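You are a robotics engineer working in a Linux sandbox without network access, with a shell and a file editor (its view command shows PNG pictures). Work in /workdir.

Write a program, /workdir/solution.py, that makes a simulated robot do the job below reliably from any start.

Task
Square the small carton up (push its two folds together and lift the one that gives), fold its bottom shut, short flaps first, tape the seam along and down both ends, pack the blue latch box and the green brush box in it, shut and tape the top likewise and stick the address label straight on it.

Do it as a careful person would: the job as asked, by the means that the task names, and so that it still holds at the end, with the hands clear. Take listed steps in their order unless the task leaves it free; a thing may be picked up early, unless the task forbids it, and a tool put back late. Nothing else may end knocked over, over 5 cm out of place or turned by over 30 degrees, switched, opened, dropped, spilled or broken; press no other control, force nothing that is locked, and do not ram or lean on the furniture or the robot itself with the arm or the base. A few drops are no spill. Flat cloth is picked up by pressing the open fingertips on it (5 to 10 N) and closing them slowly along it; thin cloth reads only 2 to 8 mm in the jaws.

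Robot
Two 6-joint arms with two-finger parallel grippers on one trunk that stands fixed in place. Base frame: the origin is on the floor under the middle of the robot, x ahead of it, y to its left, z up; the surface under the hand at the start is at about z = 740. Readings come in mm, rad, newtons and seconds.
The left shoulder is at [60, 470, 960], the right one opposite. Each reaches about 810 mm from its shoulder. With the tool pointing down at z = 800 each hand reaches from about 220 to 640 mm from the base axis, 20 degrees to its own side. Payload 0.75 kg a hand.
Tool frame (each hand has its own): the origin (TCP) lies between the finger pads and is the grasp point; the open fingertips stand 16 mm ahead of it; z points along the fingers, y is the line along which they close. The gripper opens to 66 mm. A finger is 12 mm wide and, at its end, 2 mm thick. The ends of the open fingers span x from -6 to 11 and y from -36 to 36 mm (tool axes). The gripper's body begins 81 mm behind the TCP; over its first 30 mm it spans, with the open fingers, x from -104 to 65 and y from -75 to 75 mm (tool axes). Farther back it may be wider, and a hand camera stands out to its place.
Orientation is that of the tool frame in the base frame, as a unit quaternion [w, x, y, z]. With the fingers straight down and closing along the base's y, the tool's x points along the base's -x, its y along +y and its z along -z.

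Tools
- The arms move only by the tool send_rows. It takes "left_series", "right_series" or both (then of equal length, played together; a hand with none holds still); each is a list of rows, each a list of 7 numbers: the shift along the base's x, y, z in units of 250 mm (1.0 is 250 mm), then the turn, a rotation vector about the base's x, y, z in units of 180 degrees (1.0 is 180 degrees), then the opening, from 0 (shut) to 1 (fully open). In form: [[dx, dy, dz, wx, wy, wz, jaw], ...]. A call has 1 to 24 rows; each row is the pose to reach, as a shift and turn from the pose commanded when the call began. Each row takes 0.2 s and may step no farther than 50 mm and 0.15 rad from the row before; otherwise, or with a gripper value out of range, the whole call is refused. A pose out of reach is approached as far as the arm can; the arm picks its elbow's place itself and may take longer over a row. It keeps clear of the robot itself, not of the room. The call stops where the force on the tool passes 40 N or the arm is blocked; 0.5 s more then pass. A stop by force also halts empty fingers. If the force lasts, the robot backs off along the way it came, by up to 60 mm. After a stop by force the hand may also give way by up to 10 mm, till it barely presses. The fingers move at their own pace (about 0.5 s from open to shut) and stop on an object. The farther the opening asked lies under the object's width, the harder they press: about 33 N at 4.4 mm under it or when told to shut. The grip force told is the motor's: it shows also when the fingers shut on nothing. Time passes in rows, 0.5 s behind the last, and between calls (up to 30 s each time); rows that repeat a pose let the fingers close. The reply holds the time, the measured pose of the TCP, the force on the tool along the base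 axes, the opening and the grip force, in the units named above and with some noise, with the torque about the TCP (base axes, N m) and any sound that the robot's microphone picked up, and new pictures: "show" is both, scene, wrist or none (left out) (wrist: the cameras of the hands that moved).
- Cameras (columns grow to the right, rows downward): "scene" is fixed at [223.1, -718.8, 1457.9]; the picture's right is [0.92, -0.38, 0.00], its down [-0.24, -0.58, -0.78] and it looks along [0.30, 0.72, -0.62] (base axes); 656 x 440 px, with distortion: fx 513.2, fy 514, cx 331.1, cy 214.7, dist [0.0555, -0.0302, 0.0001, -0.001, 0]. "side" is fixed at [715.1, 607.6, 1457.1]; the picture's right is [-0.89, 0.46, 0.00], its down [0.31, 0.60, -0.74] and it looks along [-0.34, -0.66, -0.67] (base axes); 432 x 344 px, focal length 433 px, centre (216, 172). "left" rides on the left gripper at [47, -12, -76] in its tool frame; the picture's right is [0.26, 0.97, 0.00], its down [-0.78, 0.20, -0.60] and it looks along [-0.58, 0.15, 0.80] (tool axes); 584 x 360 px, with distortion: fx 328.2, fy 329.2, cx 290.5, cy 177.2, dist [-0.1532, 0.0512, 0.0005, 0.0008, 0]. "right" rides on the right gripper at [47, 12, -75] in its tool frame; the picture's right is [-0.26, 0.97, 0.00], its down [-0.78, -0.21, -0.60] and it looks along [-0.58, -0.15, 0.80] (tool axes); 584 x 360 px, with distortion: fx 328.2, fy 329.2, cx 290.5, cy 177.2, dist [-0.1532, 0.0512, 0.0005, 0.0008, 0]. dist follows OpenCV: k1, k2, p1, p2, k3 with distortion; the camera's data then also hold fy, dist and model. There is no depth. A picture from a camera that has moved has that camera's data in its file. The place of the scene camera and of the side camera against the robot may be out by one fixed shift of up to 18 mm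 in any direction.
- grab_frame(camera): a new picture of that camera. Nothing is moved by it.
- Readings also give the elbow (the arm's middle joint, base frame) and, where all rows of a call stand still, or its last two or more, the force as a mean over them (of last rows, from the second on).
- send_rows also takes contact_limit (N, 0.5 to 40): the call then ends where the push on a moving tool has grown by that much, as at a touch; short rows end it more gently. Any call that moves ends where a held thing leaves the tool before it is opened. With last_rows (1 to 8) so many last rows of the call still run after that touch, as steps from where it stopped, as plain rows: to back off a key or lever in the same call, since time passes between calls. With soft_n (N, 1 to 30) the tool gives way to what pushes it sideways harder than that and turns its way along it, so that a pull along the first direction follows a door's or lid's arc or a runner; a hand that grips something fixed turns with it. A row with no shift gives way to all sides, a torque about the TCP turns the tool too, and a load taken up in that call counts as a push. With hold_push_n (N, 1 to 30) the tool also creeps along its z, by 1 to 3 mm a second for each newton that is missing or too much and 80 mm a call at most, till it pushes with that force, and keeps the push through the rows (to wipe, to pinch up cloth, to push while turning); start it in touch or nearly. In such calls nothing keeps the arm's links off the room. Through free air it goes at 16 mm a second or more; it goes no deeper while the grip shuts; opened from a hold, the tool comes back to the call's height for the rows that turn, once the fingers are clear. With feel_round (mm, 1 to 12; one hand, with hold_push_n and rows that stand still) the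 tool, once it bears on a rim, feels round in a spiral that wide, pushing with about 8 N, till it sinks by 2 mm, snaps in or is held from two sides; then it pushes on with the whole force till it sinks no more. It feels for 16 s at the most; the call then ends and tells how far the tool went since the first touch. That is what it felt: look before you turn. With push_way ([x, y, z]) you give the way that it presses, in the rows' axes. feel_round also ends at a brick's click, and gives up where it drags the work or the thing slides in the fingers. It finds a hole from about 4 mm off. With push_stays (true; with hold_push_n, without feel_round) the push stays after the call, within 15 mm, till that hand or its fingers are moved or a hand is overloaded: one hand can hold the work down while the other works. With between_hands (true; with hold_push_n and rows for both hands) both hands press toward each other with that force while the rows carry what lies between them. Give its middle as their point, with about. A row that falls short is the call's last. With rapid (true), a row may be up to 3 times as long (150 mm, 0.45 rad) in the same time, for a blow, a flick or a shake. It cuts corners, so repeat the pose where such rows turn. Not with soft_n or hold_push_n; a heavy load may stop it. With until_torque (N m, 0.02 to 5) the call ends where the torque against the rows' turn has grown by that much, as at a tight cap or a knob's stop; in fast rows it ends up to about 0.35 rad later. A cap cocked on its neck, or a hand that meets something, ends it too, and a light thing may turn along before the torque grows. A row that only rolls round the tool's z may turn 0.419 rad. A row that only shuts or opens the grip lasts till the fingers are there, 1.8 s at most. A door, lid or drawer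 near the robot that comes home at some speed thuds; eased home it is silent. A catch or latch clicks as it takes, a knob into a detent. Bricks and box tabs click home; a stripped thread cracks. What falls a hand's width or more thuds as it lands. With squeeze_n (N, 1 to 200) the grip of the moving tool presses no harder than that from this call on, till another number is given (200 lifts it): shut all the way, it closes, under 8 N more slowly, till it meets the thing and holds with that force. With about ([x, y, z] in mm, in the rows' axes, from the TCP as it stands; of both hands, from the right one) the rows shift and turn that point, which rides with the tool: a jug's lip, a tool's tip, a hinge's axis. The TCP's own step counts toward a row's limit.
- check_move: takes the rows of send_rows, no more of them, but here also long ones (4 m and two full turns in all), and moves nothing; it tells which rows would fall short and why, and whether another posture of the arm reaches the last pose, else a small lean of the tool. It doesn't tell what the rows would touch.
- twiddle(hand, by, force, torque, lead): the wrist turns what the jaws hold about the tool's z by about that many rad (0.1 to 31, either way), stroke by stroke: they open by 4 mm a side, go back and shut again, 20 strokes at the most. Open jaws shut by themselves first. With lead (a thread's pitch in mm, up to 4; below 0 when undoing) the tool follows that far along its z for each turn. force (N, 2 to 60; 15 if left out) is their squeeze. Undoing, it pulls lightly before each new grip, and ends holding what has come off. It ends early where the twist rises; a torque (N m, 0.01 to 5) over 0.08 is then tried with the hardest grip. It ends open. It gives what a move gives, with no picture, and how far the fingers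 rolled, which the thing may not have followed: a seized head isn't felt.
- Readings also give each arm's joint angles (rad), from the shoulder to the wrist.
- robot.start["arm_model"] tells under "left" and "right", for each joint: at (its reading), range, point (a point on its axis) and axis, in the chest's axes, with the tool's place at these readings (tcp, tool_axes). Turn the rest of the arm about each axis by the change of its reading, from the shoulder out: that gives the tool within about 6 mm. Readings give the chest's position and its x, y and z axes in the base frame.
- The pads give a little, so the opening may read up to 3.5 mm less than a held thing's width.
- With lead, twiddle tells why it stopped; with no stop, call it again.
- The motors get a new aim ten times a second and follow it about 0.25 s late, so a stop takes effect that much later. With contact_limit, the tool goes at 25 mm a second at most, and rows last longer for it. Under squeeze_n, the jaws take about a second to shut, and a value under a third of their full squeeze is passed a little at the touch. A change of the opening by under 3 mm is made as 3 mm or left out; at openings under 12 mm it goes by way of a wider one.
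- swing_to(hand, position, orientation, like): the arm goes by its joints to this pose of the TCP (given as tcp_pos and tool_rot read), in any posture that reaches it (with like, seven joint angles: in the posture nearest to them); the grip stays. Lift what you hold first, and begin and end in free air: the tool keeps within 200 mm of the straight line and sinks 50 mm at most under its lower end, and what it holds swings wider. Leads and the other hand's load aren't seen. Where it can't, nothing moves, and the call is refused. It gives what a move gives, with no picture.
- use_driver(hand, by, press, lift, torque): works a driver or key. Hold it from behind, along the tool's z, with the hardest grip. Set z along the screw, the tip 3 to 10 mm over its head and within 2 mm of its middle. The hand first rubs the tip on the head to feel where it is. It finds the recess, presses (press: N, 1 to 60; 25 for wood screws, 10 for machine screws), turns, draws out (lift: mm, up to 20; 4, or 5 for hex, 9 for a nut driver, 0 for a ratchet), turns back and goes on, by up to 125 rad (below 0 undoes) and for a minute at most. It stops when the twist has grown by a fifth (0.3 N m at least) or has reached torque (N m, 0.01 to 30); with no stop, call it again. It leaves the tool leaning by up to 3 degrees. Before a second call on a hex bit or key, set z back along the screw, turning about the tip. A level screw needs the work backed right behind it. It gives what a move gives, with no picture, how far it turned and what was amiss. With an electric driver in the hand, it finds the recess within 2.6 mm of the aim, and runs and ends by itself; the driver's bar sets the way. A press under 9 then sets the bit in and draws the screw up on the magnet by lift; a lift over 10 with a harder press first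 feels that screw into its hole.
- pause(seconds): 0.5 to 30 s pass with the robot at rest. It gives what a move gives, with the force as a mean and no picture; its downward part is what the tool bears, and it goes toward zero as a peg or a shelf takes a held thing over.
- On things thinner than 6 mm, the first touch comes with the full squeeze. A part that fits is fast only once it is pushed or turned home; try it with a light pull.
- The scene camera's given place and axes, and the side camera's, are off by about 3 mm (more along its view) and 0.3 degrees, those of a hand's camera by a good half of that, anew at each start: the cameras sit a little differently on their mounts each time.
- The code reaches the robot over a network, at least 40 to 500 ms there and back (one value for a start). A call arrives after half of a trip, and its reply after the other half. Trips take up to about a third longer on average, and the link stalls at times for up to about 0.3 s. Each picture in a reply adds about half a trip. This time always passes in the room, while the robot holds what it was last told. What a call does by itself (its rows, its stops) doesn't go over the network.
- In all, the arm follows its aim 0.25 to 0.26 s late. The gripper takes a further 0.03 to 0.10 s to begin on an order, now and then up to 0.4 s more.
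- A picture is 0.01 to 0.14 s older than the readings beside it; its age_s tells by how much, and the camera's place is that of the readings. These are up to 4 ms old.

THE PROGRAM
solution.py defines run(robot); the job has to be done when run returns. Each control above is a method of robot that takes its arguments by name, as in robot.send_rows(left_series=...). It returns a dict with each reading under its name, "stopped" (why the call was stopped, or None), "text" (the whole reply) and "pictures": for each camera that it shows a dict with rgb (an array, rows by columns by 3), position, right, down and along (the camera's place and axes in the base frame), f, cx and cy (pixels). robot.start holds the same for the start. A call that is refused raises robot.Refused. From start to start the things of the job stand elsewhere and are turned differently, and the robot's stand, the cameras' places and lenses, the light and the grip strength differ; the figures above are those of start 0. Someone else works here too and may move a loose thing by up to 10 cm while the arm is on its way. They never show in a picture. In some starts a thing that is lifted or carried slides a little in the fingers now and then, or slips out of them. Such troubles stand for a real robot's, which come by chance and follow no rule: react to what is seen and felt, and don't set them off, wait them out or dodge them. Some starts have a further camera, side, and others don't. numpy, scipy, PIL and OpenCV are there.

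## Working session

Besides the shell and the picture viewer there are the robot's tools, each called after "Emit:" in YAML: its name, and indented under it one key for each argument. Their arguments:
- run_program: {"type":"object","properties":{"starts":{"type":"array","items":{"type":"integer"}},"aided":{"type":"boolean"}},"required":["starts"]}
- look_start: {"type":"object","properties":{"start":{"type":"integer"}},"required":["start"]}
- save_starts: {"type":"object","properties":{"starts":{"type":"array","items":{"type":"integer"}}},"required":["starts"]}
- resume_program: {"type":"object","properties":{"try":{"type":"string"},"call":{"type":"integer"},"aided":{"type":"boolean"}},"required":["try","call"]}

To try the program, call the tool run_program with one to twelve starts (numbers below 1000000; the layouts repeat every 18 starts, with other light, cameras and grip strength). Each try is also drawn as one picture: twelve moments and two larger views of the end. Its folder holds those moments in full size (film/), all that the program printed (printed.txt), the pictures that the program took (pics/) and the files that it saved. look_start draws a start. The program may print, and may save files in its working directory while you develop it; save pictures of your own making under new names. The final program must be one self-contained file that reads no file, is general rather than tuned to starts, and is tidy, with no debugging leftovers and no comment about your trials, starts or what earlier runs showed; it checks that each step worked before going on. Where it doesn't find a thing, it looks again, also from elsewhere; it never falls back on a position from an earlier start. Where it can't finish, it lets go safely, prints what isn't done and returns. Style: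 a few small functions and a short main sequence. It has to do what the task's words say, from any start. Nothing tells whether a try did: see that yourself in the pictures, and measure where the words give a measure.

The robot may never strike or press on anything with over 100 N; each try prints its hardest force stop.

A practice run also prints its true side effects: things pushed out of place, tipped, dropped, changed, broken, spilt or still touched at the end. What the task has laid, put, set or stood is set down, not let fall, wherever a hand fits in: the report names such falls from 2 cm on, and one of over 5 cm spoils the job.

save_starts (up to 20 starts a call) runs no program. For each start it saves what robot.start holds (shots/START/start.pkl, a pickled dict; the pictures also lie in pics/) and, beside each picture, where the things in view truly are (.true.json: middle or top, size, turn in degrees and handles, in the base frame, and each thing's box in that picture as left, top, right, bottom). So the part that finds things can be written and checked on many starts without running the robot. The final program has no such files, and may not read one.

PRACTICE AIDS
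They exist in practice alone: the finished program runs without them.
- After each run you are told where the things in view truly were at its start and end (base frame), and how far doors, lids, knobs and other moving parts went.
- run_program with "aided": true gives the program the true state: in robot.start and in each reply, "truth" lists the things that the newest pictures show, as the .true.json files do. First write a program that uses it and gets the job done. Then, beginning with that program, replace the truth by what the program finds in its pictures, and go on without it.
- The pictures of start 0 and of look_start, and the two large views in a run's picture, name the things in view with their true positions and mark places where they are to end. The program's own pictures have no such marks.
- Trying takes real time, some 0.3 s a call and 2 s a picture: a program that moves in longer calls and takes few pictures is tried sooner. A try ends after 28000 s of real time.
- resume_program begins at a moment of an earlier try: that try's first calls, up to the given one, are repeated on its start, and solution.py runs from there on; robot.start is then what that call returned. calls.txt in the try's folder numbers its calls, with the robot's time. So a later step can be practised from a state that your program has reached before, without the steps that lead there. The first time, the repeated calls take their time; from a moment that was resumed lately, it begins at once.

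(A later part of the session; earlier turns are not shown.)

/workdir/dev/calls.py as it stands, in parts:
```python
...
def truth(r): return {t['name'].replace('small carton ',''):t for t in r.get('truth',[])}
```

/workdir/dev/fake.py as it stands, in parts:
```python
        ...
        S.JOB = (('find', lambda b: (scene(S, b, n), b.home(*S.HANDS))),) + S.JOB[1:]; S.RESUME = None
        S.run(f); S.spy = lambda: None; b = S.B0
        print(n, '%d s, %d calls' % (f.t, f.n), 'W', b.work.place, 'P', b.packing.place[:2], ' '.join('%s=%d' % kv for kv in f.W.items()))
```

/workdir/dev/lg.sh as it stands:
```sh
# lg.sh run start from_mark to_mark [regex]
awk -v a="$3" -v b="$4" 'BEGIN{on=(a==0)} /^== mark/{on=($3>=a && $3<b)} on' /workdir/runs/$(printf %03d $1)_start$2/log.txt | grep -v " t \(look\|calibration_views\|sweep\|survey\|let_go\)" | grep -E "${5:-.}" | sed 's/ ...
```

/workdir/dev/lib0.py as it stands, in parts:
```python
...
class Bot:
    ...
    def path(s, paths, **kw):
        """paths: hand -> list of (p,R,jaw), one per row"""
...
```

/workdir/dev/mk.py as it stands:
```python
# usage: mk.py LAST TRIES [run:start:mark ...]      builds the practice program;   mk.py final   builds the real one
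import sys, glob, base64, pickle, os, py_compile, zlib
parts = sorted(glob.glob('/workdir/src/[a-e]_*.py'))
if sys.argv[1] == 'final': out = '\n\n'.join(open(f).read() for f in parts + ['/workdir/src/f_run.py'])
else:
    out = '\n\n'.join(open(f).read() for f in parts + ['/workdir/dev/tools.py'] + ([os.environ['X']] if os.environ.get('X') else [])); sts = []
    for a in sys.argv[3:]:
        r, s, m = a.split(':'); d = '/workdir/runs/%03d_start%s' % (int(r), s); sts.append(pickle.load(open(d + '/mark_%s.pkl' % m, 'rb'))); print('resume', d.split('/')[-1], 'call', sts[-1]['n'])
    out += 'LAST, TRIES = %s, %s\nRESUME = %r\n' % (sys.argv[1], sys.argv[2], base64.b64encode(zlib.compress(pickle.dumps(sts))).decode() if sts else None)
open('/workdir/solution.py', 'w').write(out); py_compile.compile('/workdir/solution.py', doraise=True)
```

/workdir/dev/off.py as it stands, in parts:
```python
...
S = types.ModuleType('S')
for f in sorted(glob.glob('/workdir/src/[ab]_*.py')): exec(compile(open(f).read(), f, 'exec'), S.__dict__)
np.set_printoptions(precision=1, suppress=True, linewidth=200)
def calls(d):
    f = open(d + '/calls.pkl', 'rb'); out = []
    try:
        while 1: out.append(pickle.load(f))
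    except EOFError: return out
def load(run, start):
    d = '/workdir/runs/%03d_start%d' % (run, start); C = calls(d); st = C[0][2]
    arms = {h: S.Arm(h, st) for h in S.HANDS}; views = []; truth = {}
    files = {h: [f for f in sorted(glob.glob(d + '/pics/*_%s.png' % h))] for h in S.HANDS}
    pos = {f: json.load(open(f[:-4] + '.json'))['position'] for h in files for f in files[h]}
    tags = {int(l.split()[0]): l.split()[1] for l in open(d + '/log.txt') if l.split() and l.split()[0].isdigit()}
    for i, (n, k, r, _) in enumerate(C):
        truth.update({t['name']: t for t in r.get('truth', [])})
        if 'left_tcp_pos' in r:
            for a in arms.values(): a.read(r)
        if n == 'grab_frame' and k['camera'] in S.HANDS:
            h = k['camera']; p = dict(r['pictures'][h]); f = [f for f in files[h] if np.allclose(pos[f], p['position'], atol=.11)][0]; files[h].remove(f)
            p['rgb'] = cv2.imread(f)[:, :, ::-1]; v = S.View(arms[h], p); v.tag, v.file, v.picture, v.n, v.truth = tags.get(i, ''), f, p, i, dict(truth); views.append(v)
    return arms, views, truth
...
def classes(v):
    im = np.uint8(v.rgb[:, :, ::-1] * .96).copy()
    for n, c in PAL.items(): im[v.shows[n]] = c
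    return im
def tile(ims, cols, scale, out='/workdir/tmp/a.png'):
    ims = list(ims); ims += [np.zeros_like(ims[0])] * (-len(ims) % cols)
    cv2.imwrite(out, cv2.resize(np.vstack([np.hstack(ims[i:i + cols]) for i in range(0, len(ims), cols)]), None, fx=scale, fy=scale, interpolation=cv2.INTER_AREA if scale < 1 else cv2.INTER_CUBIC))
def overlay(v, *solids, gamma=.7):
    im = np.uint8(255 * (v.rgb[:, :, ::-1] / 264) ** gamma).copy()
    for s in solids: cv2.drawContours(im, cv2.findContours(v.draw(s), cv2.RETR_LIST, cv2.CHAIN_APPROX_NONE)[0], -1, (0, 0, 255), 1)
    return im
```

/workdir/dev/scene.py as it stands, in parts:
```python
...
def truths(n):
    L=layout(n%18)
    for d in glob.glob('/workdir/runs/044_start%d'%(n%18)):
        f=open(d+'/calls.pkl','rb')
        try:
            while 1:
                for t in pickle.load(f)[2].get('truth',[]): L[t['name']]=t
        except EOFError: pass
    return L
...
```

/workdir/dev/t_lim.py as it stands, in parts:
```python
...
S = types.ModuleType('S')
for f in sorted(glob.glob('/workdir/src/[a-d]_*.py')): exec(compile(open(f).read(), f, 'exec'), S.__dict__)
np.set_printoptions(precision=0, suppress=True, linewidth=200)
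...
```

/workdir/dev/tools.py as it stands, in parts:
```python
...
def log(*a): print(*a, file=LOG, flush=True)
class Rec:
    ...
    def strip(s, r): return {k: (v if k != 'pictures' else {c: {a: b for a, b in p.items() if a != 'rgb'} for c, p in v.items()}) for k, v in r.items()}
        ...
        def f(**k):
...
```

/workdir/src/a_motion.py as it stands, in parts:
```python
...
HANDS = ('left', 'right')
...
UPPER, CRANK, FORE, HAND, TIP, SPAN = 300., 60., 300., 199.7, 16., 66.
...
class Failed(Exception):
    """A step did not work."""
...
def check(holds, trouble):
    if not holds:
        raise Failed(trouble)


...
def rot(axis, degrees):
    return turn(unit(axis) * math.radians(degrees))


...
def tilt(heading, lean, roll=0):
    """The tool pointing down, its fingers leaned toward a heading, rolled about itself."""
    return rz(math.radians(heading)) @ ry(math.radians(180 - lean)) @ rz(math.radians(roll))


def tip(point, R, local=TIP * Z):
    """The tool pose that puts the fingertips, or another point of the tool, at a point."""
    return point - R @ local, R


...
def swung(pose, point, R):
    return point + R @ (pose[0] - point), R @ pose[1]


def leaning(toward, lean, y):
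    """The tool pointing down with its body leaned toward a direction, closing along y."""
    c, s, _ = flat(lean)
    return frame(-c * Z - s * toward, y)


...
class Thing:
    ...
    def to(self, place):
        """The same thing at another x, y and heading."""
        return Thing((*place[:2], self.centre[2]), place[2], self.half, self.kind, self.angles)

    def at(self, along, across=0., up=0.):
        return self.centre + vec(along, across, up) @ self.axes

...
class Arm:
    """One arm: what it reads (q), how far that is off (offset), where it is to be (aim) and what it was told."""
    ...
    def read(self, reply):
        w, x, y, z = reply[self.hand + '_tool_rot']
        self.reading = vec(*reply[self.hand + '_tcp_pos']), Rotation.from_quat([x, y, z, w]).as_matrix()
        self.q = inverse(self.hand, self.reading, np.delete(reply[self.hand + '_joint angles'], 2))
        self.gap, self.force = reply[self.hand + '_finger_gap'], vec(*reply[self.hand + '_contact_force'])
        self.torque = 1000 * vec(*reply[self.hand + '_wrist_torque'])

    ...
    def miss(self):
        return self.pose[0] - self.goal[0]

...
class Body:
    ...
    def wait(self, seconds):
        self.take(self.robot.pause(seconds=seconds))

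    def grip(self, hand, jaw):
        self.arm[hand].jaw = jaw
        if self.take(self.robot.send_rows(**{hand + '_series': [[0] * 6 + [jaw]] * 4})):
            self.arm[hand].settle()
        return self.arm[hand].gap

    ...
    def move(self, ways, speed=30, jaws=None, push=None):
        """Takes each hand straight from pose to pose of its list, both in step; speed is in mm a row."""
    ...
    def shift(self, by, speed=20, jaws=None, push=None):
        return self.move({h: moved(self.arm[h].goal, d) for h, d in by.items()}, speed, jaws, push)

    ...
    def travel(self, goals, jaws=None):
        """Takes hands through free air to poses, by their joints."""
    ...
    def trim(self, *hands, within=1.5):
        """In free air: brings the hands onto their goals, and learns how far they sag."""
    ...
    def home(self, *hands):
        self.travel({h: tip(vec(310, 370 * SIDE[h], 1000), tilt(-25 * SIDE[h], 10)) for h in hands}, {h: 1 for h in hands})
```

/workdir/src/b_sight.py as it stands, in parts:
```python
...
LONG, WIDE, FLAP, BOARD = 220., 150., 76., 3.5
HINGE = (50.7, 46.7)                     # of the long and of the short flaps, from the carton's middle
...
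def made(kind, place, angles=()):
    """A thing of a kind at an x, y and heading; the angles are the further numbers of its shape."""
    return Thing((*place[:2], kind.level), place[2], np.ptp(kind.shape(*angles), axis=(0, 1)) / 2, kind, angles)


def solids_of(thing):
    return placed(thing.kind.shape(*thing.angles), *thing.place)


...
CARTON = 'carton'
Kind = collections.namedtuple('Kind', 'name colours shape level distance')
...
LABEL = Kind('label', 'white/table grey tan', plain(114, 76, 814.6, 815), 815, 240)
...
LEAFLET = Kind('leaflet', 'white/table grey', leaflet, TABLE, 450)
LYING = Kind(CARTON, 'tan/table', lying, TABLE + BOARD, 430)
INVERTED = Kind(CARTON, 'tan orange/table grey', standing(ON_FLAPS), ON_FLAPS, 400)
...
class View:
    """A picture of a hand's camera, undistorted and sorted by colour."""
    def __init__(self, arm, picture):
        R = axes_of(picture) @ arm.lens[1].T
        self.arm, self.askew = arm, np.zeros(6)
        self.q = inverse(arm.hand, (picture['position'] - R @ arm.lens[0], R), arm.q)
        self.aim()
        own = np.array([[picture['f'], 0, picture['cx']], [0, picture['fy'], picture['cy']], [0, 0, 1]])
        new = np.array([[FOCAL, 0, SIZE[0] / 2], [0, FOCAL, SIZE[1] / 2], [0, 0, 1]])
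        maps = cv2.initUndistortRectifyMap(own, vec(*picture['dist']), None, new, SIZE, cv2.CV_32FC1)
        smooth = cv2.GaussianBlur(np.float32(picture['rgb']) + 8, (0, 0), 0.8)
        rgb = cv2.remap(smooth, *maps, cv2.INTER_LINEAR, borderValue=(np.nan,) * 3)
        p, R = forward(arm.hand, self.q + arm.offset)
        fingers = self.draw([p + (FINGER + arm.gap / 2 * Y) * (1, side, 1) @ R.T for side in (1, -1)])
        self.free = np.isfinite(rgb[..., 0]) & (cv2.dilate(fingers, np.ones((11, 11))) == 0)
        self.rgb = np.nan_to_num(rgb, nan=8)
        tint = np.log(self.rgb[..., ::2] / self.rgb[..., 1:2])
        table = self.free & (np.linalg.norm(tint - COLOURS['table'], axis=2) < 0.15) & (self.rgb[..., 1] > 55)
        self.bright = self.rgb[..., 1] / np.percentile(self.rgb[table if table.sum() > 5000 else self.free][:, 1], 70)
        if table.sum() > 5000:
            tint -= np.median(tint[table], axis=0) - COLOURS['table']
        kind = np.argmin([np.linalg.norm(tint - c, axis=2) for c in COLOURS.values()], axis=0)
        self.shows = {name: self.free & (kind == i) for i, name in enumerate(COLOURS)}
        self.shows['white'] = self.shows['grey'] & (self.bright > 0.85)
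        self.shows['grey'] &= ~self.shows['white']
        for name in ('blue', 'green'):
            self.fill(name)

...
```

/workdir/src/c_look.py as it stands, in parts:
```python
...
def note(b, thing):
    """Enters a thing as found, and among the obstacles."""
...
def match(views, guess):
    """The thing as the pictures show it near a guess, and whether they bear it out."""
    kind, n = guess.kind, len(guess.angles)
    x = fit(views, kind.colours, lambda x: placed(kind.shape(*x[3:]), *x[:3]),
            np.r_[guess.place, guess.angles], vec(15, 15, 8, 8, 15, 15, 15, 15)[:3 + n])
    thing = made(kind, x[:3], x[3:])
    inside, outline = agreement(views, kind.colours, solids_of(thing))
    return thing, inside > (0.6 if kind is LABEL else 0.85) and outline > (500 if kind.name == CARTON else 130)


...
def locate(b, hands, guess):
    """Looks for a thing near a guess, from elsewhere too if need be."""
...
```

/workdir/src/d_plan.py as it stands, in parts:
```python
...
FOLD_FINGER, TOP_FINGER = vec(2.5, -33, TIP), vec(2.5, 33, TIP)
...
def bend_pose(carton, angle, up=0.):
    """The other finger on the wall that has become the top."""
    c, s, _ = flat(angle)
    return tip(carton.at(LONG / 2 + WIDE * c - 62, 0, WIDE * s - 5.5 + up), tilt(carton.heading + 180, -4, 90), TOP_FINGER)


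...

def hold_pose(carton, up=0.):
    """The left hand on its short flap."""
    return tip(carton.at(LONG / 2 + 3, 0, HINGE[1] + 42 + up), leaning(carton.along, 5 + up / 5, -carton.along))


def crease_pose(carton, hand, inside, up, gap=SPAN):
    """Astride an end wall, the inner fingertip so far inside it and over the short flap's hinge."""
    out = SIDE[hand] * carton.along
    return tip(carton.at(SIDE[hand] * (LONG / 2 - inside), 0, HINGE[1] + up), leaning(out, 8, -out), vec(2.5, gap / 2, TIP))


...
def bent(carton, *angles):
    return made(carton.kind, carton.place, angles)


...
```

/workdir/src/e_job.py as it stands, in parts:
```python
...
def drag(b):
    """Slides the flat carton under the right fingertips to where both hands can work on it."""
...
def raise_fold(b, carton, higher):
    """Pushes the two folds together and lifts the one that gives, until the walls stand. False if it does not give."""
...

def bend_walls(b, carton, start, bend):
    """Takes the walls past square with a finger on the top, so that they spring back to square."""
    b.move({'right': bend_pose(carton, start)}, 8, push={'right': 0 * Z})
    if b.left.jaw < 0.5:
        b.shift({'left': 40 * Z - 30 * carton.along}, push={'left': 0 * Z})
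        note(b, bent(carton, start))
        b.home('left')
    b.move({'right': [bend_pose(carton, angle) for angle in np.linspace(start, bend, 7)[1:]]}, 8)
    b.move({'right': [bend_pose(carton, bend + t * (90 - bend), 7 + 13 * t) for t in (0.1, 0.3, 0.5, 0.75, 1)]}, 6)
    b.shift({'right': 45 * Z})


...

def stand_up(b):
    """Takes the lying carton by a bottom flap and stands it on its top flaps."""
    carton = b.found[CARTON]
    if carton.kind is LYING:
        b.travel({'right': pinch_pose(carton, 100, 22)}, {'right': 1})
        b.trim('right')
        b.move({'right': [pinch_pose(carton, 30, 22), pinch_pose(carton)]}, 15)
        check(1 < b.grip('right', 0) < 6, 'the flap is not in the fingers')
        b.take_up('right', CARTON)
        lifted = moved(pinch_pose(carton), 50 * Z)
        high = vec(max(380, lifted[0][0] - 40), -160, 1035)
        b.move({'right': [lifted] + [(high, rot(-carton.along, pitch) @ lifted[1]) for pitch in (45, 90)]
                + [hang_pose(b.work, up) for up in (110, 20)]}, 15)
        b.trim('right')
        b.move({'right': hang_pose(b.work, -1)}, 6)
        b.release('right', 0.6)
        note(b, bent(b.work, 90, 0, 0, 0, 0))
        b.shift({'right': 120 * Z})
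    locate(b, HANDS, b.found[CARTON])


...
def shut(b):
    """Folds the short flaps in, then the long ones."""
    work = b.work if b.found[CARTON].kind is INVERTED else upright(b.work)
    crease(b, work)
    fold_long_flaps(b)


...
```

```bash
cd /workdir && bash dev/lg.sh 45 6 0 2 | cut -c1-170 | tail -26; bash dev/lg.sh 45 11 0 2 | cut -c1-170 | grep -v "^#1[0-9][0-9]" | head -24; ls runs/045_start6/pics | tr '\n' ' '
```

```text
   SEE green box guess (309 110 80) -> [310.3 113.   79.9]  True 0.93 175 (true [310.0 111.0 756.0] 170.0 0)
#68 201s m carry_box:1093 L(308 116 756) e(-3 3 -2) F(-2 2 -1) g66 w2 C(375 -117 742) h-64
#69 203s g carry_box:1094 L(308 116 756) e(-2 2 -2) F(1 -1 1) g43 w2 C(375 -117 742) h-64
#70 205s m carry_box:1097 L(312 114 817) e(2 1 -1) F(1 -1 -2) g43 w2 C(375 -117 742) h-64
#71 206s t carry_box:1098 L(375 229 824) e(1 -1 -4) F(4 -1 -2) g43 w2 C(375 -117 742) h-64
#72 208s m carry_box:1099 L(373 230 799) e(-1 0 -1) F(-1 1 -2) g43 w2 C(375 -117 742) h-64
#73 209s m carry_box:1101 L(373 232 768) e(-1 2 -1) F(-3 2 -2) g43 w2 C(375 -117 742) h-64
#74 211s m carry_box:1102 L(373 231 756) e(-1 1 -1) F(2 0 -1) g43 w2 C(375 -117 742) h-64
#75 212s g carry_box:1106 L(373 231 756) e(-1 1 -1) F(0 0 -1) g52 w2 C(375 -117 742) h-64
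#76 214s m carry_box:1107 L(376 230 829) e(2 0 1) F(5 -3 -1) g66 w2 C(375 -117 742) h-64
#77 217s t approach:731 L(441 81 825) e(0 -1 -1) F(-7 6 -1) g66 w2 C(375 -117 742) h-64
   SEE blue box guess (442 82 11) -> [444.   83.1  12.1]  True 0.93 168 (true [442.0 82.0 760.0] -79.0 0)
#79 220s m carry_box:1093 L(445 85 766) e(1 1 0) F(-8 7 0) g66 w2 C(375 -117 742) h-64
#80 222s g carry_box:1094 L(446 84 767) e(1 1 1) F(-6 6 0) g49 w2 C(375 -117 742) h-64
#81 223s m carry_box:1097 L(444 86 817) e(0 2 -9) F(2 -2 -3) g49 w2 C(375 -117 742) h-64
#82 225s t carry_box:1098 L(507 188 828) e(-16 -13 -8) F(-16 0 -5) g49 w2 C(375 -117 742) h-64
#83 226s m carry_box:1099 L(513 190 810) e(-11 -10 2) F(-19 4 0) g49 w2 C(375 -117 742) h-64
#88 233s m carry_box:1101 L(530 206 779) e(6 6 1) F(-9 4 2) g49 w2 C(375 -117 742) h-64
#89 234s m carry_box:1102 L(528 204 774) e(3 4 9) F(-18 7 7) g48 w2 C(375 -117 742) h-64
FAILED make room : the blue box has not got to its place
  #91 STOP row 1 (left hand): the force on the tool passed its limit at 40 N (the readings
#91 235s g let_go:1520 L(527 204 774) e(0 0 0) F(2 -1 -1) g56 w2 C(375 -117 742) h-64
#92 237s g let_go:1520 R(309 -371 1000) e(-1 0 0) F(0 0 0) g66 w2 C(375 -117 742) h-64
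#93 238s m let_go:1521 L(527 205 846) e(0 1 -8) F(11 -4 1) g61 R(309 -369 1077) e(-1 2 -3) F(-1 0 -4) g66 w2 C(375 -117 742) h-64
#95 252s t make_room:1122 L(309 371 999) e(-1 1 -1) F(1 0 1) g64 w2 C(375 -117 742) h-64
plan [340. -65. 137.] [340.  15. 137.]
   SEE blue box guess (416 50 0) -> [413.3  51.1   6.4]  True 0.86 2646 (true [419.0 52.0 760.0] 96.0 0)
   SEE green box guess (416 194 108) -> [418.6 193.3 107.5]  True 0.91 1386 (true [424.0 195.0 756.0] -162.0 0)
   SEE label guess (602 216 -12) -> [598.7 217.3 -14.8]  True 0.93 1589 (true [604.0 221.0 815.0] -104.0 0)
   SEE tape gun guess (660 -544 8) -> [ 662.6 -543.     9.6]  True 0.99 602 (true [519.0 -516.0 769.0] 9.0 0)
   SEE leaflet guess (760 -88 -96) -> [ 746.5 -100.5  -88.6]  True 0.96 8652 (true [751.0 -99.0 873.0] -89.0 0)
cal [-0.2  0.1  0.1  0.9  1.  -1.6] [-0.8  0.1  0.   2.7  1.2 -2.4] 240 468
== mark 1 call 53 make room
#54 175s t approach:731 L(420 194 819) e(2 1 1) F(-1 1 0) g66 w2 C(425 -144 742) h-80
   SEE green box guess (419 193 107) -> [419.  195.4 107.4]  True 0.95 175 (true [424.0 195.0 756.0] -162.0 0)
#58 181s m carry_box:1093 L(417 194 758) e(-2 -2 0) F(2 -1 0) g66 w2 C(425 -144 742) h-80
#59 182s g carry_box:1094 L(417 193 758) e(-2 -2 0) F(1 -1 0) g43 w2 C(425 -144 742) h-80
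#60 184s m carry_box:1097 L(416 194 817) e(-3 -1 -1) F(0 0 -1) g43 w2 C(425 -144 742) h-80
#61 186s t carry_box:1098 L(429 199 827) e(-1 -1 -1) F(1 -1 0) g43 w2 C(425 -144 742) h-80
#62 188s m carry_box:1099 L(431 197 801) e(1 -3 1) F(3 -2 0) g43 w2 C(425 -144 742) h-80
#66 193s m carry_box:1101 L(427 201 771) e(-3 1 1) F(-2 2 -1) g43 w2 C(425 -144 742) h-80
#67 195s m carry_box:1102 L(428 201 758) e(-2 1 1) F(-2 0 -2) g43 w2 C(425 -144 742) h-80
#68 197s g carry_box:1106 L(428 200 758) e(-2 0 1) F(-2 1 -1) g52 w2 C(425 -144 742) h-80
#69 199s m carry_box:1107 L(432 200 830) e(2 0 2) F(5 -3 -1) g66 w2 C(425 -144 742) h-80
#70 203s t approach:731 L(414 53 830) e(0 1 4) F(-3 2 0) g66 w2 C(425 -144 742) h-80
   SEE blue box guess (413 51 6) -> [415.5  51.9   6.6]  False 0.81 140 (true [419.0 52.0 760.0] 96.0 0)
   SEE blue box guess (413 51 6) -> [415.5  51.9   6.6]  False 0.81 140 (true [419.0 52.0 760.0] 96.0 0)
   SEE blue box guess (403 51 6) -> [415.6  51.8   6.4]  False 0.82 140 (true [419.0 52.0 760.0] 96.0 0)
#74 209s m approach:740 L(413 52 880) e(0 1 -6) F(-2 1 -2) g66 w2 C(425 -144 742) h-80
   SEE blue box guess (413 51 6) -> [413.9  51.    5.7]  True 0.89 273 (true [419.0 52.0 760.0] 96.0 0)
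000_left.json 000_left.png 000_right.json 000_right.png 000_scene.json 000_scene.png 000_side.json 000_side.png 005_right.json 005_right.png 008_right.json 008_right.png 014_left.json 014_left.png 016_left.json 016_left.png 019_left.json 019_left.png 023_left.json 023_left.png 026_left.json 026_left.png 030_left.json 030_left.png 032_left.json 032_left.png 038_left.json 038_left.png 041_left.json 041_left.png 043_left.json 043_left.png 049_right.json 049_right.png 051_right.json 051_right.png 054_right.json 054_right.png 058_right.json 058_right.png 060_right.json 060_right.png 063_right.json 063_right.png 068_right.json 068_right.png 076_left.json 076_left.png 078_left.json 078_left.png 079_scene.json 079_scene.png 088_left.json 088_left.png 101_left.json 101_left.png 114_scene.json 114_scene.png 121_scene.json 121_scene.png 124_right.json 124_right.png 131_right.json 131_right.png 139_right.json 139_right.png 176_right.json 176_right.png 178_right.json 178_right.png 179_scene.json 179_scene.png 197_left.json 197_left.png 198_right.json 198_right.png 202_left.json 202_left.png 203_right.json 203_right.png 205_left.json 205_left.png 206_right.json 206_right.png 207_scene.json 207_scene.png 213_left.json 213_left.png 214_right.json 214_right.png 216_left.json 216_left.png 217_right.json 217_right.png 220_left.json 220_left.png 221_right.json 221_right.png 222_scene.json 222_scene.png 
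```

```bash
cd /workdir && python3 dev/layouts.py | cut -c1-150; python3 - <<'E'
import re
s=open('/workdir/dev/off.py').read()
s=s.replace("'/workdir/src/[ab]_*.py'","'/workdir/src/[a-d]_*.py'")
old=s[s.index("def load(run"):s.index("PAL =")]
new='''def load(run, start, lo=0, hi=10**9):
    d = '/workdir/runs/%03d_start%d' % (run, start) if isinstance(run, int) else run; C = calls(d)
    st = pickle.load(open('/workdir/shots/%d/start.pkl' % start, 'rb')) if 'left' not in C[0][2].get('pictures', {}) else C[0][2]
    arms = {h: S.Arm(h, st) for h in S.HANDS}; views = []; truth = {}
    marks = sorted(glob.glob(d + '/mark_*.pkl')) or sorted(glob.glob('/workdir/runs/*_start%d/mark_1.pkl' % start))
    if marks:
        for h in S.HANDS: arms[h].lens = pickle.load(open(marks[-1], 'rb'))['arms'][h]['lens']
    files = {h: [f for f in sorted(glob.glob(d + '/pics/*_%s.png' % h))] for h in S.HANDS}
    pos = {f: json.load(open(f[:-4] + '.json'))['position'] for h in files for f in files[h]}
    for i, (n, k, r, x) in enumerate(C):
        truth.update({t['name']: t for t in r.get('truth', [])})
        if 'left_tcp_pos' in r:
            for a in arms.values(): a.read(r)
        if n == 'grab_frame' and k['camera'] in S.HANDS:
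            h = k['camera']; p = dict(r['pictures'][h]); f = [f for f in files[h] if np.allclose(pos[f], p['position'], atol=.11)][0]; files[h].remove(f)
            num = x['n'] if x else i
            if not lo <= num <= hi: continue
            if x: arms[h].offset, arms[h].askew = x['cal'][h]
            p['rgb'] = cv2.imread(f)[:, :, ::-1]; v = S.View(arms[h], p); v.who, v.file, v.picture, v.n, v.truth = x and [w[0] for w in x['who']], f, p, num, dict(truth); views.append(v)
    return arms, views, truth
'''
open('/workdir/dev/off.py','w').write(s.replace(old,new))
E
cp tmp/a.png tmp/layouts.png; python3 - <<'E'
import sys; sys.path.insert(0,'/workdir/dev')
from off import *
_,V,_=load(45,11,70,76); _,W,_=load(45,6,163,175)
print([v.n for v in V+W])
b=S.solids_of(S.made(S.BLUE,(415.5,51.9,6.6))); c=S.solids_of(S.made(S.INVERTED,(349.8,-74.5,138.6),(81,-1.7,0,-1.7,2.7)))
tile([overlay(V[0],b),classes(V[0]),overlay(W[0],c),classes(W[0]),overlay(W[1],c),classes(W[1])],2,.7)
E
```

```text
 0 | small 287 16 -87 | blue  537 102 -81 | green 317 254 -62 | label - | yello - | carto -
 1 | small 438 -84 -119 | blue  360 152 55 | green 539 93 82 | label 509 237 -72 | yello - | carto -
 2 | small 437 -281 -90 | blue  279 -82 -36 | green 351 115 119 | label 559 -30 -59 | yello - | carto -
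 3 | small 392 -154 -72 | blue  308 186 28 | green 290 360 -15 | label 495 246 -83 | yello - | carto 703 -119 -95
 4 | small 553 -235 -115 | blue  407 -3 99 | green 372 112 62 | label 588 135 -95 | yello - | carto -
 5 | small 435 -81 -98 | blue  351 107 63 | green 364 261 37 | label - | yello - | carto -
 6 | small 375 -117 -64 | blue  442 82 -79 | green 310 111 170 | label 607 150 -83 | yello - | carto -
 7 | small 344 -228 -85 | blue  321 -30 138 | green 317 107 147 | label 472 67 -103 | yello 404 -572 28 | carto -
 8 | small 467 -36 -80 | blue  465 303 170 | green 332 185 129 | label 662 165 -85 | yello - | carto -
 9 | small - | blue  340 -35 -87 | green 430 59 145 | label 603 126 -65 | yello - | carto -
10 | small 513 -249 -102 | blue  389 -13 -90 | green 334 149 -67 | label 558 37 -120 | yello 584 -654 -11 | carto 767 -304 -105
11 | small 425 -144 -80 | blue  419 52 96 | green 424 195 -162 | label 629 215 -104 | yello - | carto -
12 | small 417 -164 -89 | blue  308 44 72 | green 350 192 -92 | label - | yello - | carto -
13 | small 445 -55 -90 | blue  562 100 -76 | green 321 248 -106 | label 576 220 -90 | yello - | carto -
14 | small 407 -192 -63 | blue  315 27 -166 | green 440 23 -16 | label - | yello 520 -548 21 | carto -
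15 | small 445 -55 -90 | blue  333 174 91 | green 441 223 -109 | label 576 220 -90 | yello - | carto -
16 | small 359 -152 -93 | blue  374 44 -78 | green 449 236 169 | label 572 130 -80 | yello 506 -504 11 | carto -
17 | small 400 -125 -77 | blue  422 107 121 | green 515 225 -126 | label 654 64 -127 | yello - | carto -
[73, 76, 165, 166, 169, 170, 172, 173]
```

View /workdir/tmp/a.png

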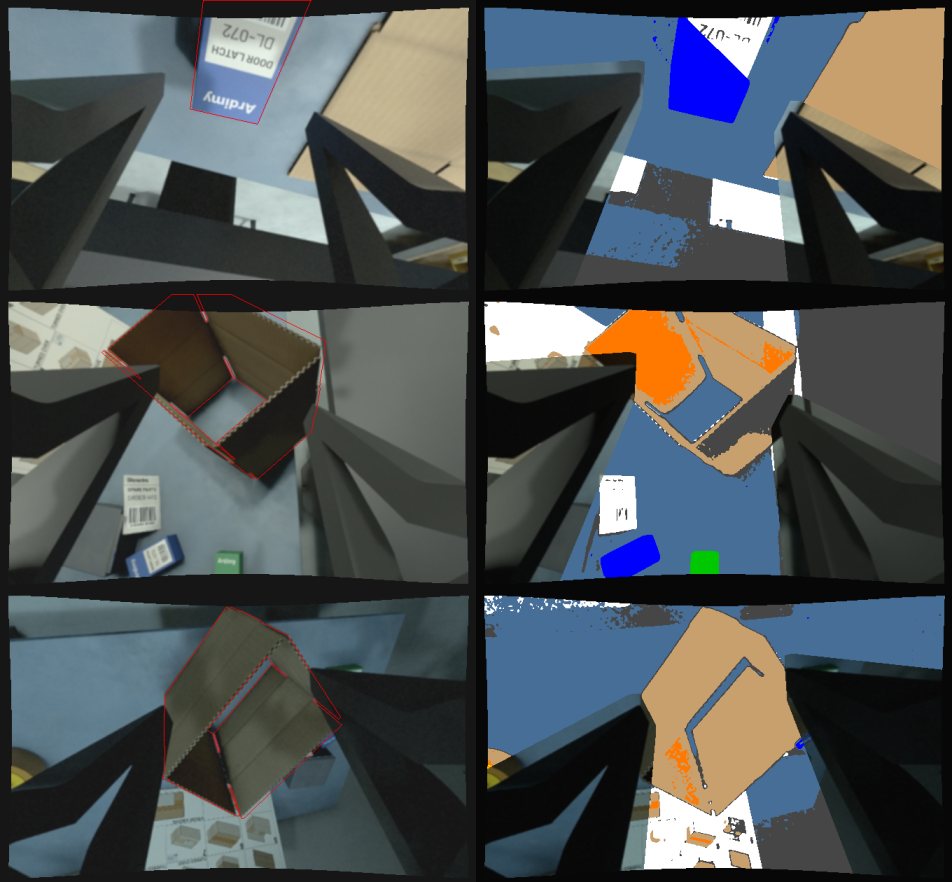

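View /workdir/tmp/layouts.png

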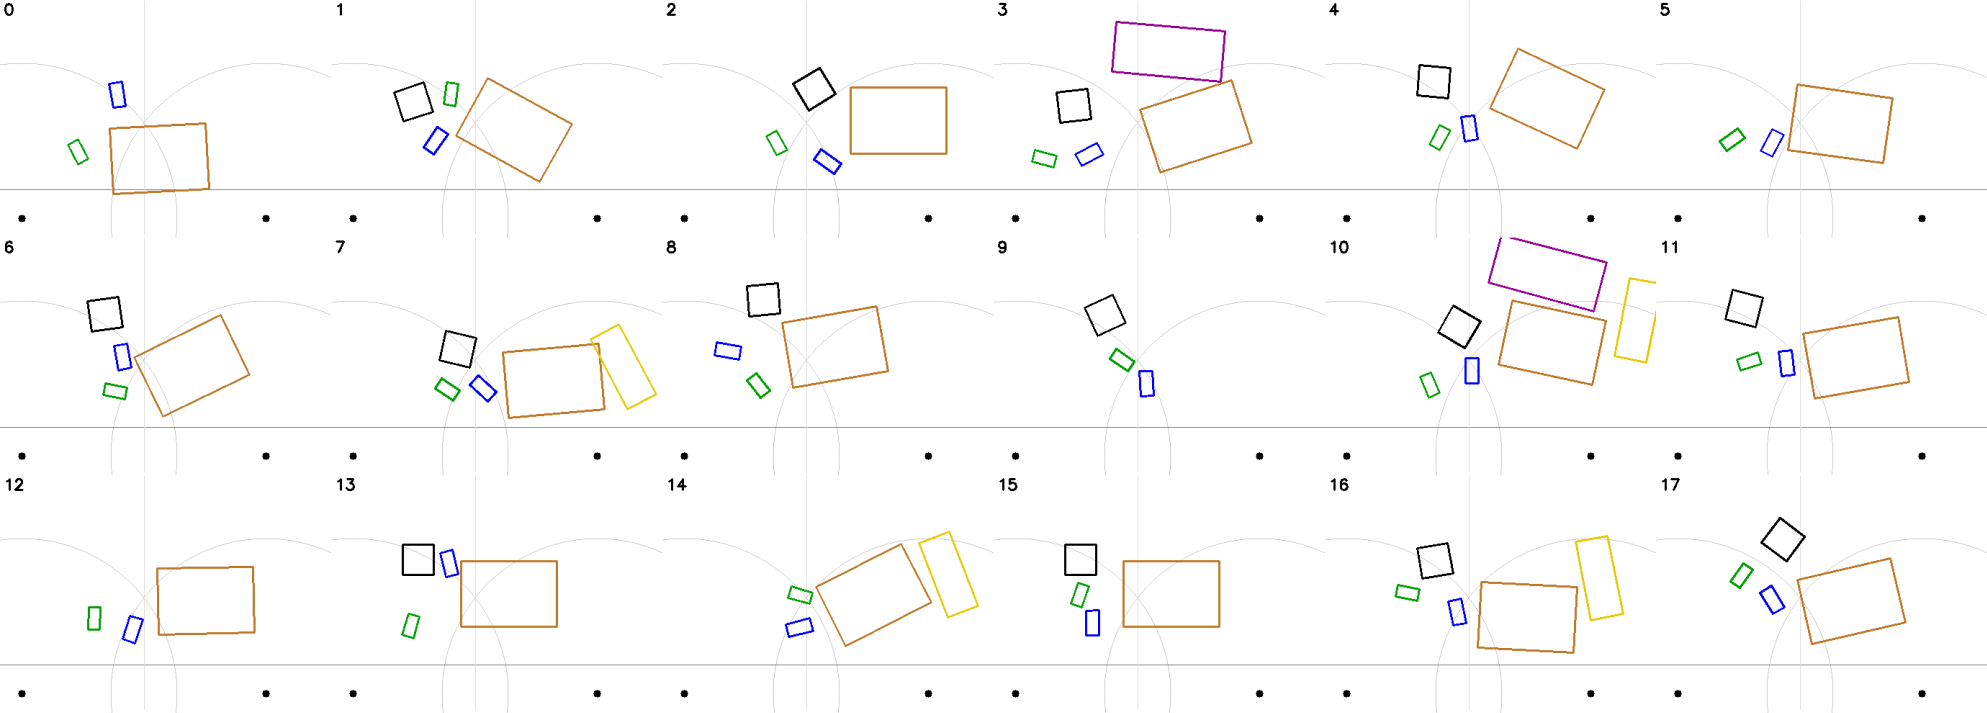

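```bash
cd /workdir && grep -h "^cal\|^plan" runs/045_start{6,8,11,15,17,13}/log.txt; python3 - <<'E'
import sys; sys.path.insert(0,'/workdir/dev')
from off import *
for s,lo,hi in ((6,163,175),(17,100,200),(8,100,200),(13,135,160)):
    _,W,_=load(45,s,lo,hi)
    for v in W:
        if 'stand_up' not in v.who and 'splay' not in v.who: continue
        g=v.shows['grey']; 
        print(s,v.n,v.arm.hand,'tan G pct',np.percentile(v.rgb[v.shows['tan']|v.shows['orange']][:,1],(1,10,50)).round(),'bright',np.percentile(v.bright[v.shows['tan']],(1,10,50)).round(2),'grey G',np.percentile(v.rgb[g][:,1],(10,30,50,70,90)).round())
_,W,_=load(45,6,165,165); v=W[0]
for p in ((400,200),(420,180),(380,215),(350,120),(330,60),(100,330),(250,300),(600,200)): print(p,v.rgb[p[1],p[0]], np.log(v.rgb[p[1],p[0],::2]/v.rgb[p[1],p[0],1]).round(2).tolist(), v.bright[p[1],p[0]].round(2))
E
```

```text
cal [ 1.5  0.3  0.2 -4.  -0.8 -2.1] [ 1.  -0.2  0.2 -1.5 -0.2  0.2] 244 368
plan [340. -65. 137.] [340.  15. 137.]
cal [ 0.2  0.1 -0.1  0.4 -0.4  0.5] [ 0.3  0.2 -0.1 -1.6  0.7 -2.2] 244 464
plan [370. -65. 137.] [340.  15. 137.]
cal [-0.2  0.1  0.1  0.9  1.  -1.6] [-0.8  0.1  0.   2.7  1.2 -2.4] 240 468
cal [ 1.7  0.6 -1.  -2.9 -2.3 -2. ] [-0.4  0.3  0.  -0.7 -0.1  0.6] 244 464
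plan [370. -65. 137.] [340.  15. 137.]
cal [-0.2  0.2 -0.1  0.4 -0.1  2.6] [ 1.3  0.   0.  -1.8 -0.6 -0.8] 292 420
plan [380. -75. 137.] [380.  45. 137.]
cal [ 1.9  0.3 -0.  -3.2 -1.6  1. ] [ 0.  -0.1  0.7 -1.9  0.6 -0.9] 240 460
plan [370. -65. 137.] [340.  15. 137.]
6 165 left tan G pct [12. 16. 25.] bright [0.1 0.1 0.4] grey G [11. 71. 79. 84. 86.]
6 166 right tan G pct [12. 17. 46.] bright [0.1 0.3 0.5] grey G [13. 42. 48. 52. 66.]
6 169 left tan G pct [12. 14. 25.] bright [0.1 0.1 0.3] grey G [11. 31. 55. 76. 90.]
6 170 right tan G pct [20. 44. 60.] bright [0.2 0.4 0.5] grey G [11. 15. 22. 42. 57.]
6 172 left tan G pct [12. 16. 38.] bright [0.1 0.1 0.3] grey G [12. 48. 74. 84. 92.]
6 173 right tan G pct [14. 39. 49.] bright [0.1 0.4 0.5] grey G [ 9. 22. 57. 64. 68.]
17 119 left tan G pct [11. 16. 32.] bright [0.1 0.1 0.3] grey G [ 12.  60.  97. 106. 111.]
17 120 right tan G pct [16. 24. 71.] bright [0.1 0.4 0.5] grey G [ 39.  68.  84.  93. 101.]
17 139 left tan G pct [12. 15. 53.] bright [0.1 0.1 0.7] grey G [ 13.  53.  84. 105. 113.]
17 140 right tan G pct [18. 32. 80.] bright [0.1 0.4 0.6] grey G [ 44.  67.  78.  85. 103.]
8 123 left tan G pct [12. 16. 28.] bright [0.1 0.1 0.3] grey G [14. 70. 89. 94. 98.]
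8 124 right tan G pct [17. 25. 71.] bright [0.1 0.4 0.5] grey G [60. 73. 79. 83. 88.]
8 140 left tan G pct [14. 18. 48.] bright [0.1 0.1 0.7] grey G [10. 37. 65. 83. 96.]
8 141 right tan G pct [18. 37. 78.] bright [0.1 0.4 0.6] grey G [34. 69. 74. 79. 86.]
13 138 left tan G pct [13. 15. 29.] bright [0.1 0.1 0.3] grey G [ 32.  83.  97. 102. 105.]
13 139 right tan G pct [15. 22. 64.] bright [0.1 0.4 0.5] grey G [ 54.  67.  70.  76. 107.]
13 155 left tan G pct [13. 16. 45.] bright [0.1 0.1 0.6] grey G [20. 62. 81. 89. 96.]
13 156 right tan G pct [21. 29. 85.] bright [0.1 0.4 0.6] grey G [ 51.  66.  76.  87. 112.]
(400, 200) [13.6 12.9  9.3] [0.05000000074505806, -0.33000001311302185] 0.12
(420, 180) [12.1 11.   9.2] [0.10000000149011612, -0.17000000178813934] 0.1
(380, 215) [16.2 15.4 10.6] [0.05000000074505806, -0.3700000047683716] 0.14
(350, 120) [42.9 36.9 21.7] [0.15000000596046448, -0.5299999713897705] 0.33
(330, 60) [52.9 44.3 26.6] [0.18000000715255737, -0.5099999904632568] 0.4
(100, 330) [10.4 11.2 11.4] [-0.07000000029802322, 0.019999999552965164] 0.1
(250, 300) [ 85.9 104.5 107.8] [-0.20000000298023224, 0.029999999329447746] 0.94
(600, 200) [70.4 75.5 70.1] [-0.07000000029802322, -0.07000000029802322] 0.68
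```

```bash
cd /workdir && python3 - <<'E'
import re
def sub(f,a,b,n=1):
    s=open(f).read(); assert s.count(a)>=1,(f,a); open(f,'w').write(s.replace(a,b,n))
B,C,D,E_,A='src/b_sight.py','src/c_look.py','src/d_plan.py','src/e_job.py','src/a_motion.py'
sub(B,"self.shows['grey'] &= ~self.shows['white']","self.shows['grey'] &= ~self.shows['white'] & (self.rgb[..., 1] > 24)")
sub(B,"LYING = Kind(CARTON, 'tan/table', lying","LYING = Kind(CARTON, 'tan/table', lying")
sub(C,"inside > (0.6 if kind is LABEL else 0.85)","inside > (0.85 if kind.name == CARTON else 0.65)")
s=open(E_).read()
a=s.index("def bend_walls"); b=s.index("def stand_up")
s=s[:a]+'''def bend_walls(b, carton):
    """Holds the walls well past square with a finger on the top, so that they spring back to square."""
    b.move({'right': bend_pose(carton, 90)}, 8, push={'right': -8 * Z})
    b.shift({'left': 40 * Z - 30 * carton.along}, push={'left': 0 * Z})
    note(b, bent(carton, 90))
    b.home('left')
    b.move({'right': [bend_pose(carton, angle) for angle in np.linspace(90, 135, 7)[1:]]}, 8)
    b.wait(HOLD)
    b.move({'right': [bend_pose(carton, 135 - 45 * t, 1 + 13 * t) for t in (0.1, 0.3, 0.5, 0.75, 1)]}, 6, push={'right': 0 * Z})
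    b.shift({'right': 45 * Z})


def square_up(b):
    carton = b.found[CARTON]
    carton = drag(b) if carton.angles[0] < 8 else locate(b, ['right'], carton)
    for higher in (0, 2, -2, 4, -3.5, 1, 0):
        if raise_fold(b, carton, higher):
            bend_walls(b, carton)
            locate(b, HANDS, bent(carton, 90))
            return
        b.home('left')
        carton = locate(b, ['right'], carton)
    raise Failed('the carton does not stay square')


'''+s[b:]
open(E_,'w').write(s)
sub(D,"WIDE * s - 5.5 + up), tilt(carton.heading + 180, -4, 90), TOP_FINGER)","WIDE * s + BOARD + up), tilt(carton.heading + 180, -4, 90), TOP_FINGER)")
E
cat > tmp/x.py <<'E'
_bw = bend_walls
def bend_walls(b, carton):
    global HOLD
    HOLD = {13: 4, 8: 12, 17: 28, 15: 8}[min(((13, -60), (8, -36), (17, -125), (15, -1000)), key=lambda k: abs(k[1] - Y0) if (k[0] == 15) == False else (0 if abs(b.robot.truth['blue latch box']['centre'][0] - 333) < 60 and abs(Y0 + 58) < 8 else 999))[0]]
    log('HOLD', HOLD); _bw(b, carton)
_sq = square_up
def sq(b):
    global Y0
    Y0 = b.found[CARTON].centre[1]; _sq(b)
JOB = JOB[:2] + (('square', sq),) + JOB[3:]
E
X=tmp/x.py python3 dev/mk.py 4 1 45:13:2 45:8:2 45:17:2 45:15:2; grep -n "bend_pose" src/*.py | head
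```

```text
resume 045_start13 call 74
resume 045_start8 call 71
resume 045_start17 call 72
resume 045_start15 call 75
src/d_plan.py:23:def bend_pose(carton, angle, up=0.):
src/d_plan.py:165:    yield 'right', bend_pose(carton, 140), SPAN
src/e_job.py:112:    b.move({'right': bend_pose(carton, 90)}, 8, push={'right': -8 * Z})
src/e_job.py:116:    b.move({'right': [bend_pose(carton, angle) for angle in np.linspace(90, 135, 7)[1:]]}, 8)
src/e_job.py:118:    b.move({'right': [bend_pose(carton, 135 - 45 * t, 1 + 13 * t) for t in (0.1, 0.3, 0.5, 0.75, 1)]}, 6, push={'right': 0 * Z})
```

```bash
cd /workdir && cat > dev/ed.py <<'E'
A,B,C,D,E_,F='/workdir/src/a_motion.py','/workdir/src/b_sight.py','/workdir/src/c_look.py','/workdir/src/d_plan.py','/workdir/src/e_job.py','/workdir/src/f_run.py'
def sub(f,a,b,n=1):
    s=open(f).read(); assert s.count(a)>=1,(f,a); open(f,'w').write(s.replace(a,b,n))
def fn(f,name,text):
    """replace top-level function name by text"""
    import re
    s=open(f).read(); a=re.search(r'^def %s\('%name,s,re.M).start(); m=re.search(r'\n\n\n(?=\S)',s[a:]); b=a+m.start() if m else len(s.rstrip('\n'))
    open(f,'w').write(s[:a]+text.strip('\n')+s[b:] if text else s[:a]+s[b+3:])
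def meth(f,name,text):
    import re
    s=open(f).read(); a=re.search(r'^    def %s\('%name,s,re.M).start(); m=re.search(r'\n\n(?=    def |    @|\n)',s[a:]); b=a+m.start() if m else len(s.rstrip('\n'))
    open(f,'w').write(s[:a]+text.strip('\n')+s[b:])
E
python3 - <<'E'
import sys; sys.path.insert(0,'/workdir/dev')
from ed import *
fn(D,'hold_pose','''
def hold_pose(carton, up=0., skew=0.):
    """The left hand on its short flap, whose wall may stand askew."""
    pose = tip(carton.at(LONG / 2 + 3, 0, HINGE[1] + 42 + up), leaning(carton.along, 5 + up / 5, -carton.along))
    return swung(pose, carton.at(LONG / 2), rot(Z, skew))
''')
fn(E_,'crease','''
def crease(b, carton, hand, skew=0.):
    """Pushes a short flap in and squeezes it against its wall, so that it stays in; the other hand keeps the carton square."""
    def push(speed, *points):
        b.move({hand: [crease_pose(carton, hand, *p) for p in points]}, speed)
        return b.arm[hand].miss[2] < 11

    push(20, (-22, 55))
    push(10, (0, 55), (25, 48), (42, 28))
    for more in (1, 4, -3, 7):
        if b.left.jaw == 0:
            b.move({'left': hold_pose(carton, 0, -more * np.sign(skew))}, 3)
        if push(8, (46, 0), (44, -14)):
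            break
        push(10, (42, 28))
    else:
        raise Failed('a short flap does not go in')
    check(push(10, (42, -25), (36, -38)) and b.grip(hand, 17 / SPAN) < 26, 'a short flap does not fold down')
    b.wait(2)
    b.move({hand: crease_pose(carton, hand, 59, -18)}, 6, {hand: 1})


def fold_short_flaps(b, place):
    """Slides the carton to a place by one short flap, and folds first the other and then that one."""
    carton = b.found[CARTON]
    skew = carton.angles[0] - 90
    b.travel({'left': hold_pose(carton, 60, skew)}, {'left': 1})
    b.trim('left')
    b.move({'left': hold_pose(carton, 0, skew)}, 20)
    check(1 < b.grip('left', 0) < 6, 'the short flap is not in the fingers')
    b.move({'left': hold_pose(place, 0, skew)}, 8)
    carton = note(b, carton.to(place.place))
    b.travel({'right': crease_pose(carton, 'right', -22, 95)}, {'right': 1})
    crease(b, carton, 'right', skew)
    b.grip('left', 1)
    b.move({'left': [hold_pose(carton, 50), crease_pose(carton, 'left', -22, 95)]})
    crease(b, carton, 'left')
    b.move({h: [crease_pose(carton, h, *p) for p in ((52, 10), (25, 95))] for h in HANDS}, 15)
''')
sub(E_,"    crease(b, work)\n","    fold_short_flaps(b, work)\n")
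E
X=tmp/x.py python3 dev/mk.py 6 1 45:13:2 45:8:2 45:17:2 45:15:2 >/dev/null; sed -i 's/S.run(f); S.spy/S.HOLD=3; S.run(f); S.spy/' dev/fake.py; sed -i 's/^EDGE={/EDGE={6:(244,368),8:(244,464),11:(240,468),15:(244,464),/' dev/scene.py; sed -i "s#glob.glob('/workdir/runs/044_start%d'%(n%18))#glob.glob('/workdir/runs/04[45]_start%d'%(n%18))#; s#for t in pickle.load(f)\[2\].get('truth',\[\]): L\[t\['name'\]\]=t#for t in pickle.load(f)[2].get('truth',[]): L.setdefault(t['name'],t)#" dev/scene.py; python3 dev/mk.py 6 1; python3 dev/fake.py 13
```

```text
13 422 s, 157 calls W [370. -65. 137.] P [340.  15.] 2:raise_fold1176:r tape gun=8 2:raise_fold1178:r tape gun=3
```

```bash
cd /workdir && X=tmp/x.py python3 dev/mk.py 6 1 45:13:2 45:8:2 45:17:2 45:15:2
```

```text
resume 045_start13 call 74
resume 045_start8 call 71
resume 045_start17 call 72
resume 045_start15 call 75
```

Emit:
resume_program:
  try: "045_start13"
  call: 74
  aided: true

```text
start 13: the program ran to its end; ended at 656 s after 173 calls; force stops 0; side effects: spares carton front bottom is still touched; spares gun is still touched; picture: runs/046_start13/film.png
truly, at the start (base frame, mm): small carton middle [445.0, -55.0, 742.0], turned -90.0 degrees; blue latch box middle [562.0, 100.0, 760.0], turned -76.0 degrees; small carton inside top [400.0, -55.0, 818.0], turned -90.0 degrees; green brush box middle [321.0, 248.0, 756.0], turned -106.0 degrees; address label middle [550.0, 220.0, 815.0], turned -90.0 degrees; label feeder middle [576.0, 220.0, 777.0], turned -90.0 degrees; small carton back bottom flap middle [356.0, -205.0, 751.0], turned to 0.0 degrees (shut 90.0, open 0.0); small carton front bottom flap middle [356.0, -55.0, 742.0], turned to 0.0 degrees (shut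 90.0, open 0.0); small carton left bottom flap middle [360.0, -20.0, 748.0], turned to 0.0 degrees (shut 90.0, open 0.0); small carton left wall middle [445.0, -20.0, 748.0], turned to 2.0 degrees (shut 90.0, open 0.0); small carton back wall middle [445.0, -205.0, 751.0], turned to 178.0 degrees (shut 90.0, open 0.0); small carton left top flap middle [530.0, -20.0, 748.0], turned to 0.0 degrees (shut 90.0, open 0.0); small carton back top flap middle [534.0, -205.0, 751.0], turned to 0.0 degrees (shut 90.0, open 0.0); small carton front top flap middle [534.0, -55.0, 742.0], turned to 0.0 degrees (shut 90.0, open 0.0)
truly, at the end (base frame, mm): small carton middle [435.0, -1.0, 866.0], turned 136.0 degrees; blue latch box middle [448.0, 312.0, 760.0], turned -59.0 degrees; small carton inside top [382.0, -56.0, 911.0], turned 136.0 degrees; green brush box middle [321.0, 248.0, 756.0], turned -106.0 degrees; address label middle [550.0, 220.0, 815.0], turned -90.0 degrees; small carton front bottom flap middle [408.0, -28.0, 917.0], turned to 90.4 degrees (shut 90.0, open 0.0); yellow tape gun middle [281.0, 38.0, 1010.0], turned -50.0 degrees; small carton right bottom flap middle [326.0, -4.0, 911.0], turned to 94.0 degrees (shut 90.0, open 0.0); small carton back bottom flap middle [351.0, -80.0, 917.0], turned to 90.4 degrees (shut 90.0, open 0.0); small carton left bottom flap middle [434.0, -105.0, 910.0], turned to 94.5 degrees (shut 90.0, open 0.0); small carton right wall middle [299.0, 23.0, 866.0], turned to 88.0 degrees (shut 90.0, open 0.0); small carton left wall middle [460.0, -132.0, 866.0], turned to 88.0 degrees (shut 90.0, open 0.0); small carton front top flap middle [435.0, -1.0, 778.0], turned to 0.5 degrees (shut 90.0, open 0.0); small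 carton back wall middle [325.0, -108.0, 866.0], turned to 92.0 degrees (shut 90.0, open 0.0); small carton right top flap middle [299.0, 23.0, 781.0], turned to -0.0 degrees (shut 90.0, open 0.0); small carton left top flap middle [460.0, -132.0, 781.0], turned to 0.0 degrees (shut 90.0, open 0.0)
truly, parts that move: small carton back bottom flap turns from 90 (shut) to 0 (open) degrees: 0 at the start, -67.9 to 90.5 on the way, 90.4 at the end; small carton front bottom flap turns from 90 (shut) to 0 (open) degrees: 0 at the start, -65.3 to 90.5 on the way, 90.4 at the end; small carton left bottom flap turns from 90 (shut) to 0 (open) degrees: 0 at the start, 0 to 161.7 on the way, 94.5 at the end; small carton left wall turns from 90 (shut) to 0 (open) degrees: 2 at the start, 2 to 135 on the way, 88 at the end; small carton back wall turns from 90 (shut) to 0 (open) degrees: 178 at the start, 45 to 178 on the way, 92 at the end; small carton left top flap turns from 90 (shut) to 0 (open) degrees: 0 at the start, 0 to 0 on the way, 0 at the end; small carton back top flap turns from 90 (shut) to 0 (open) degrees: 0 at the start, -1.4 to 2 on the way, 1.3 at the end; small carton front top flap turns from 90 (shut) to 0 (open) degrees: 0 at the start, -0.1 to 1.5 on the way, 0.5 at the end
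```

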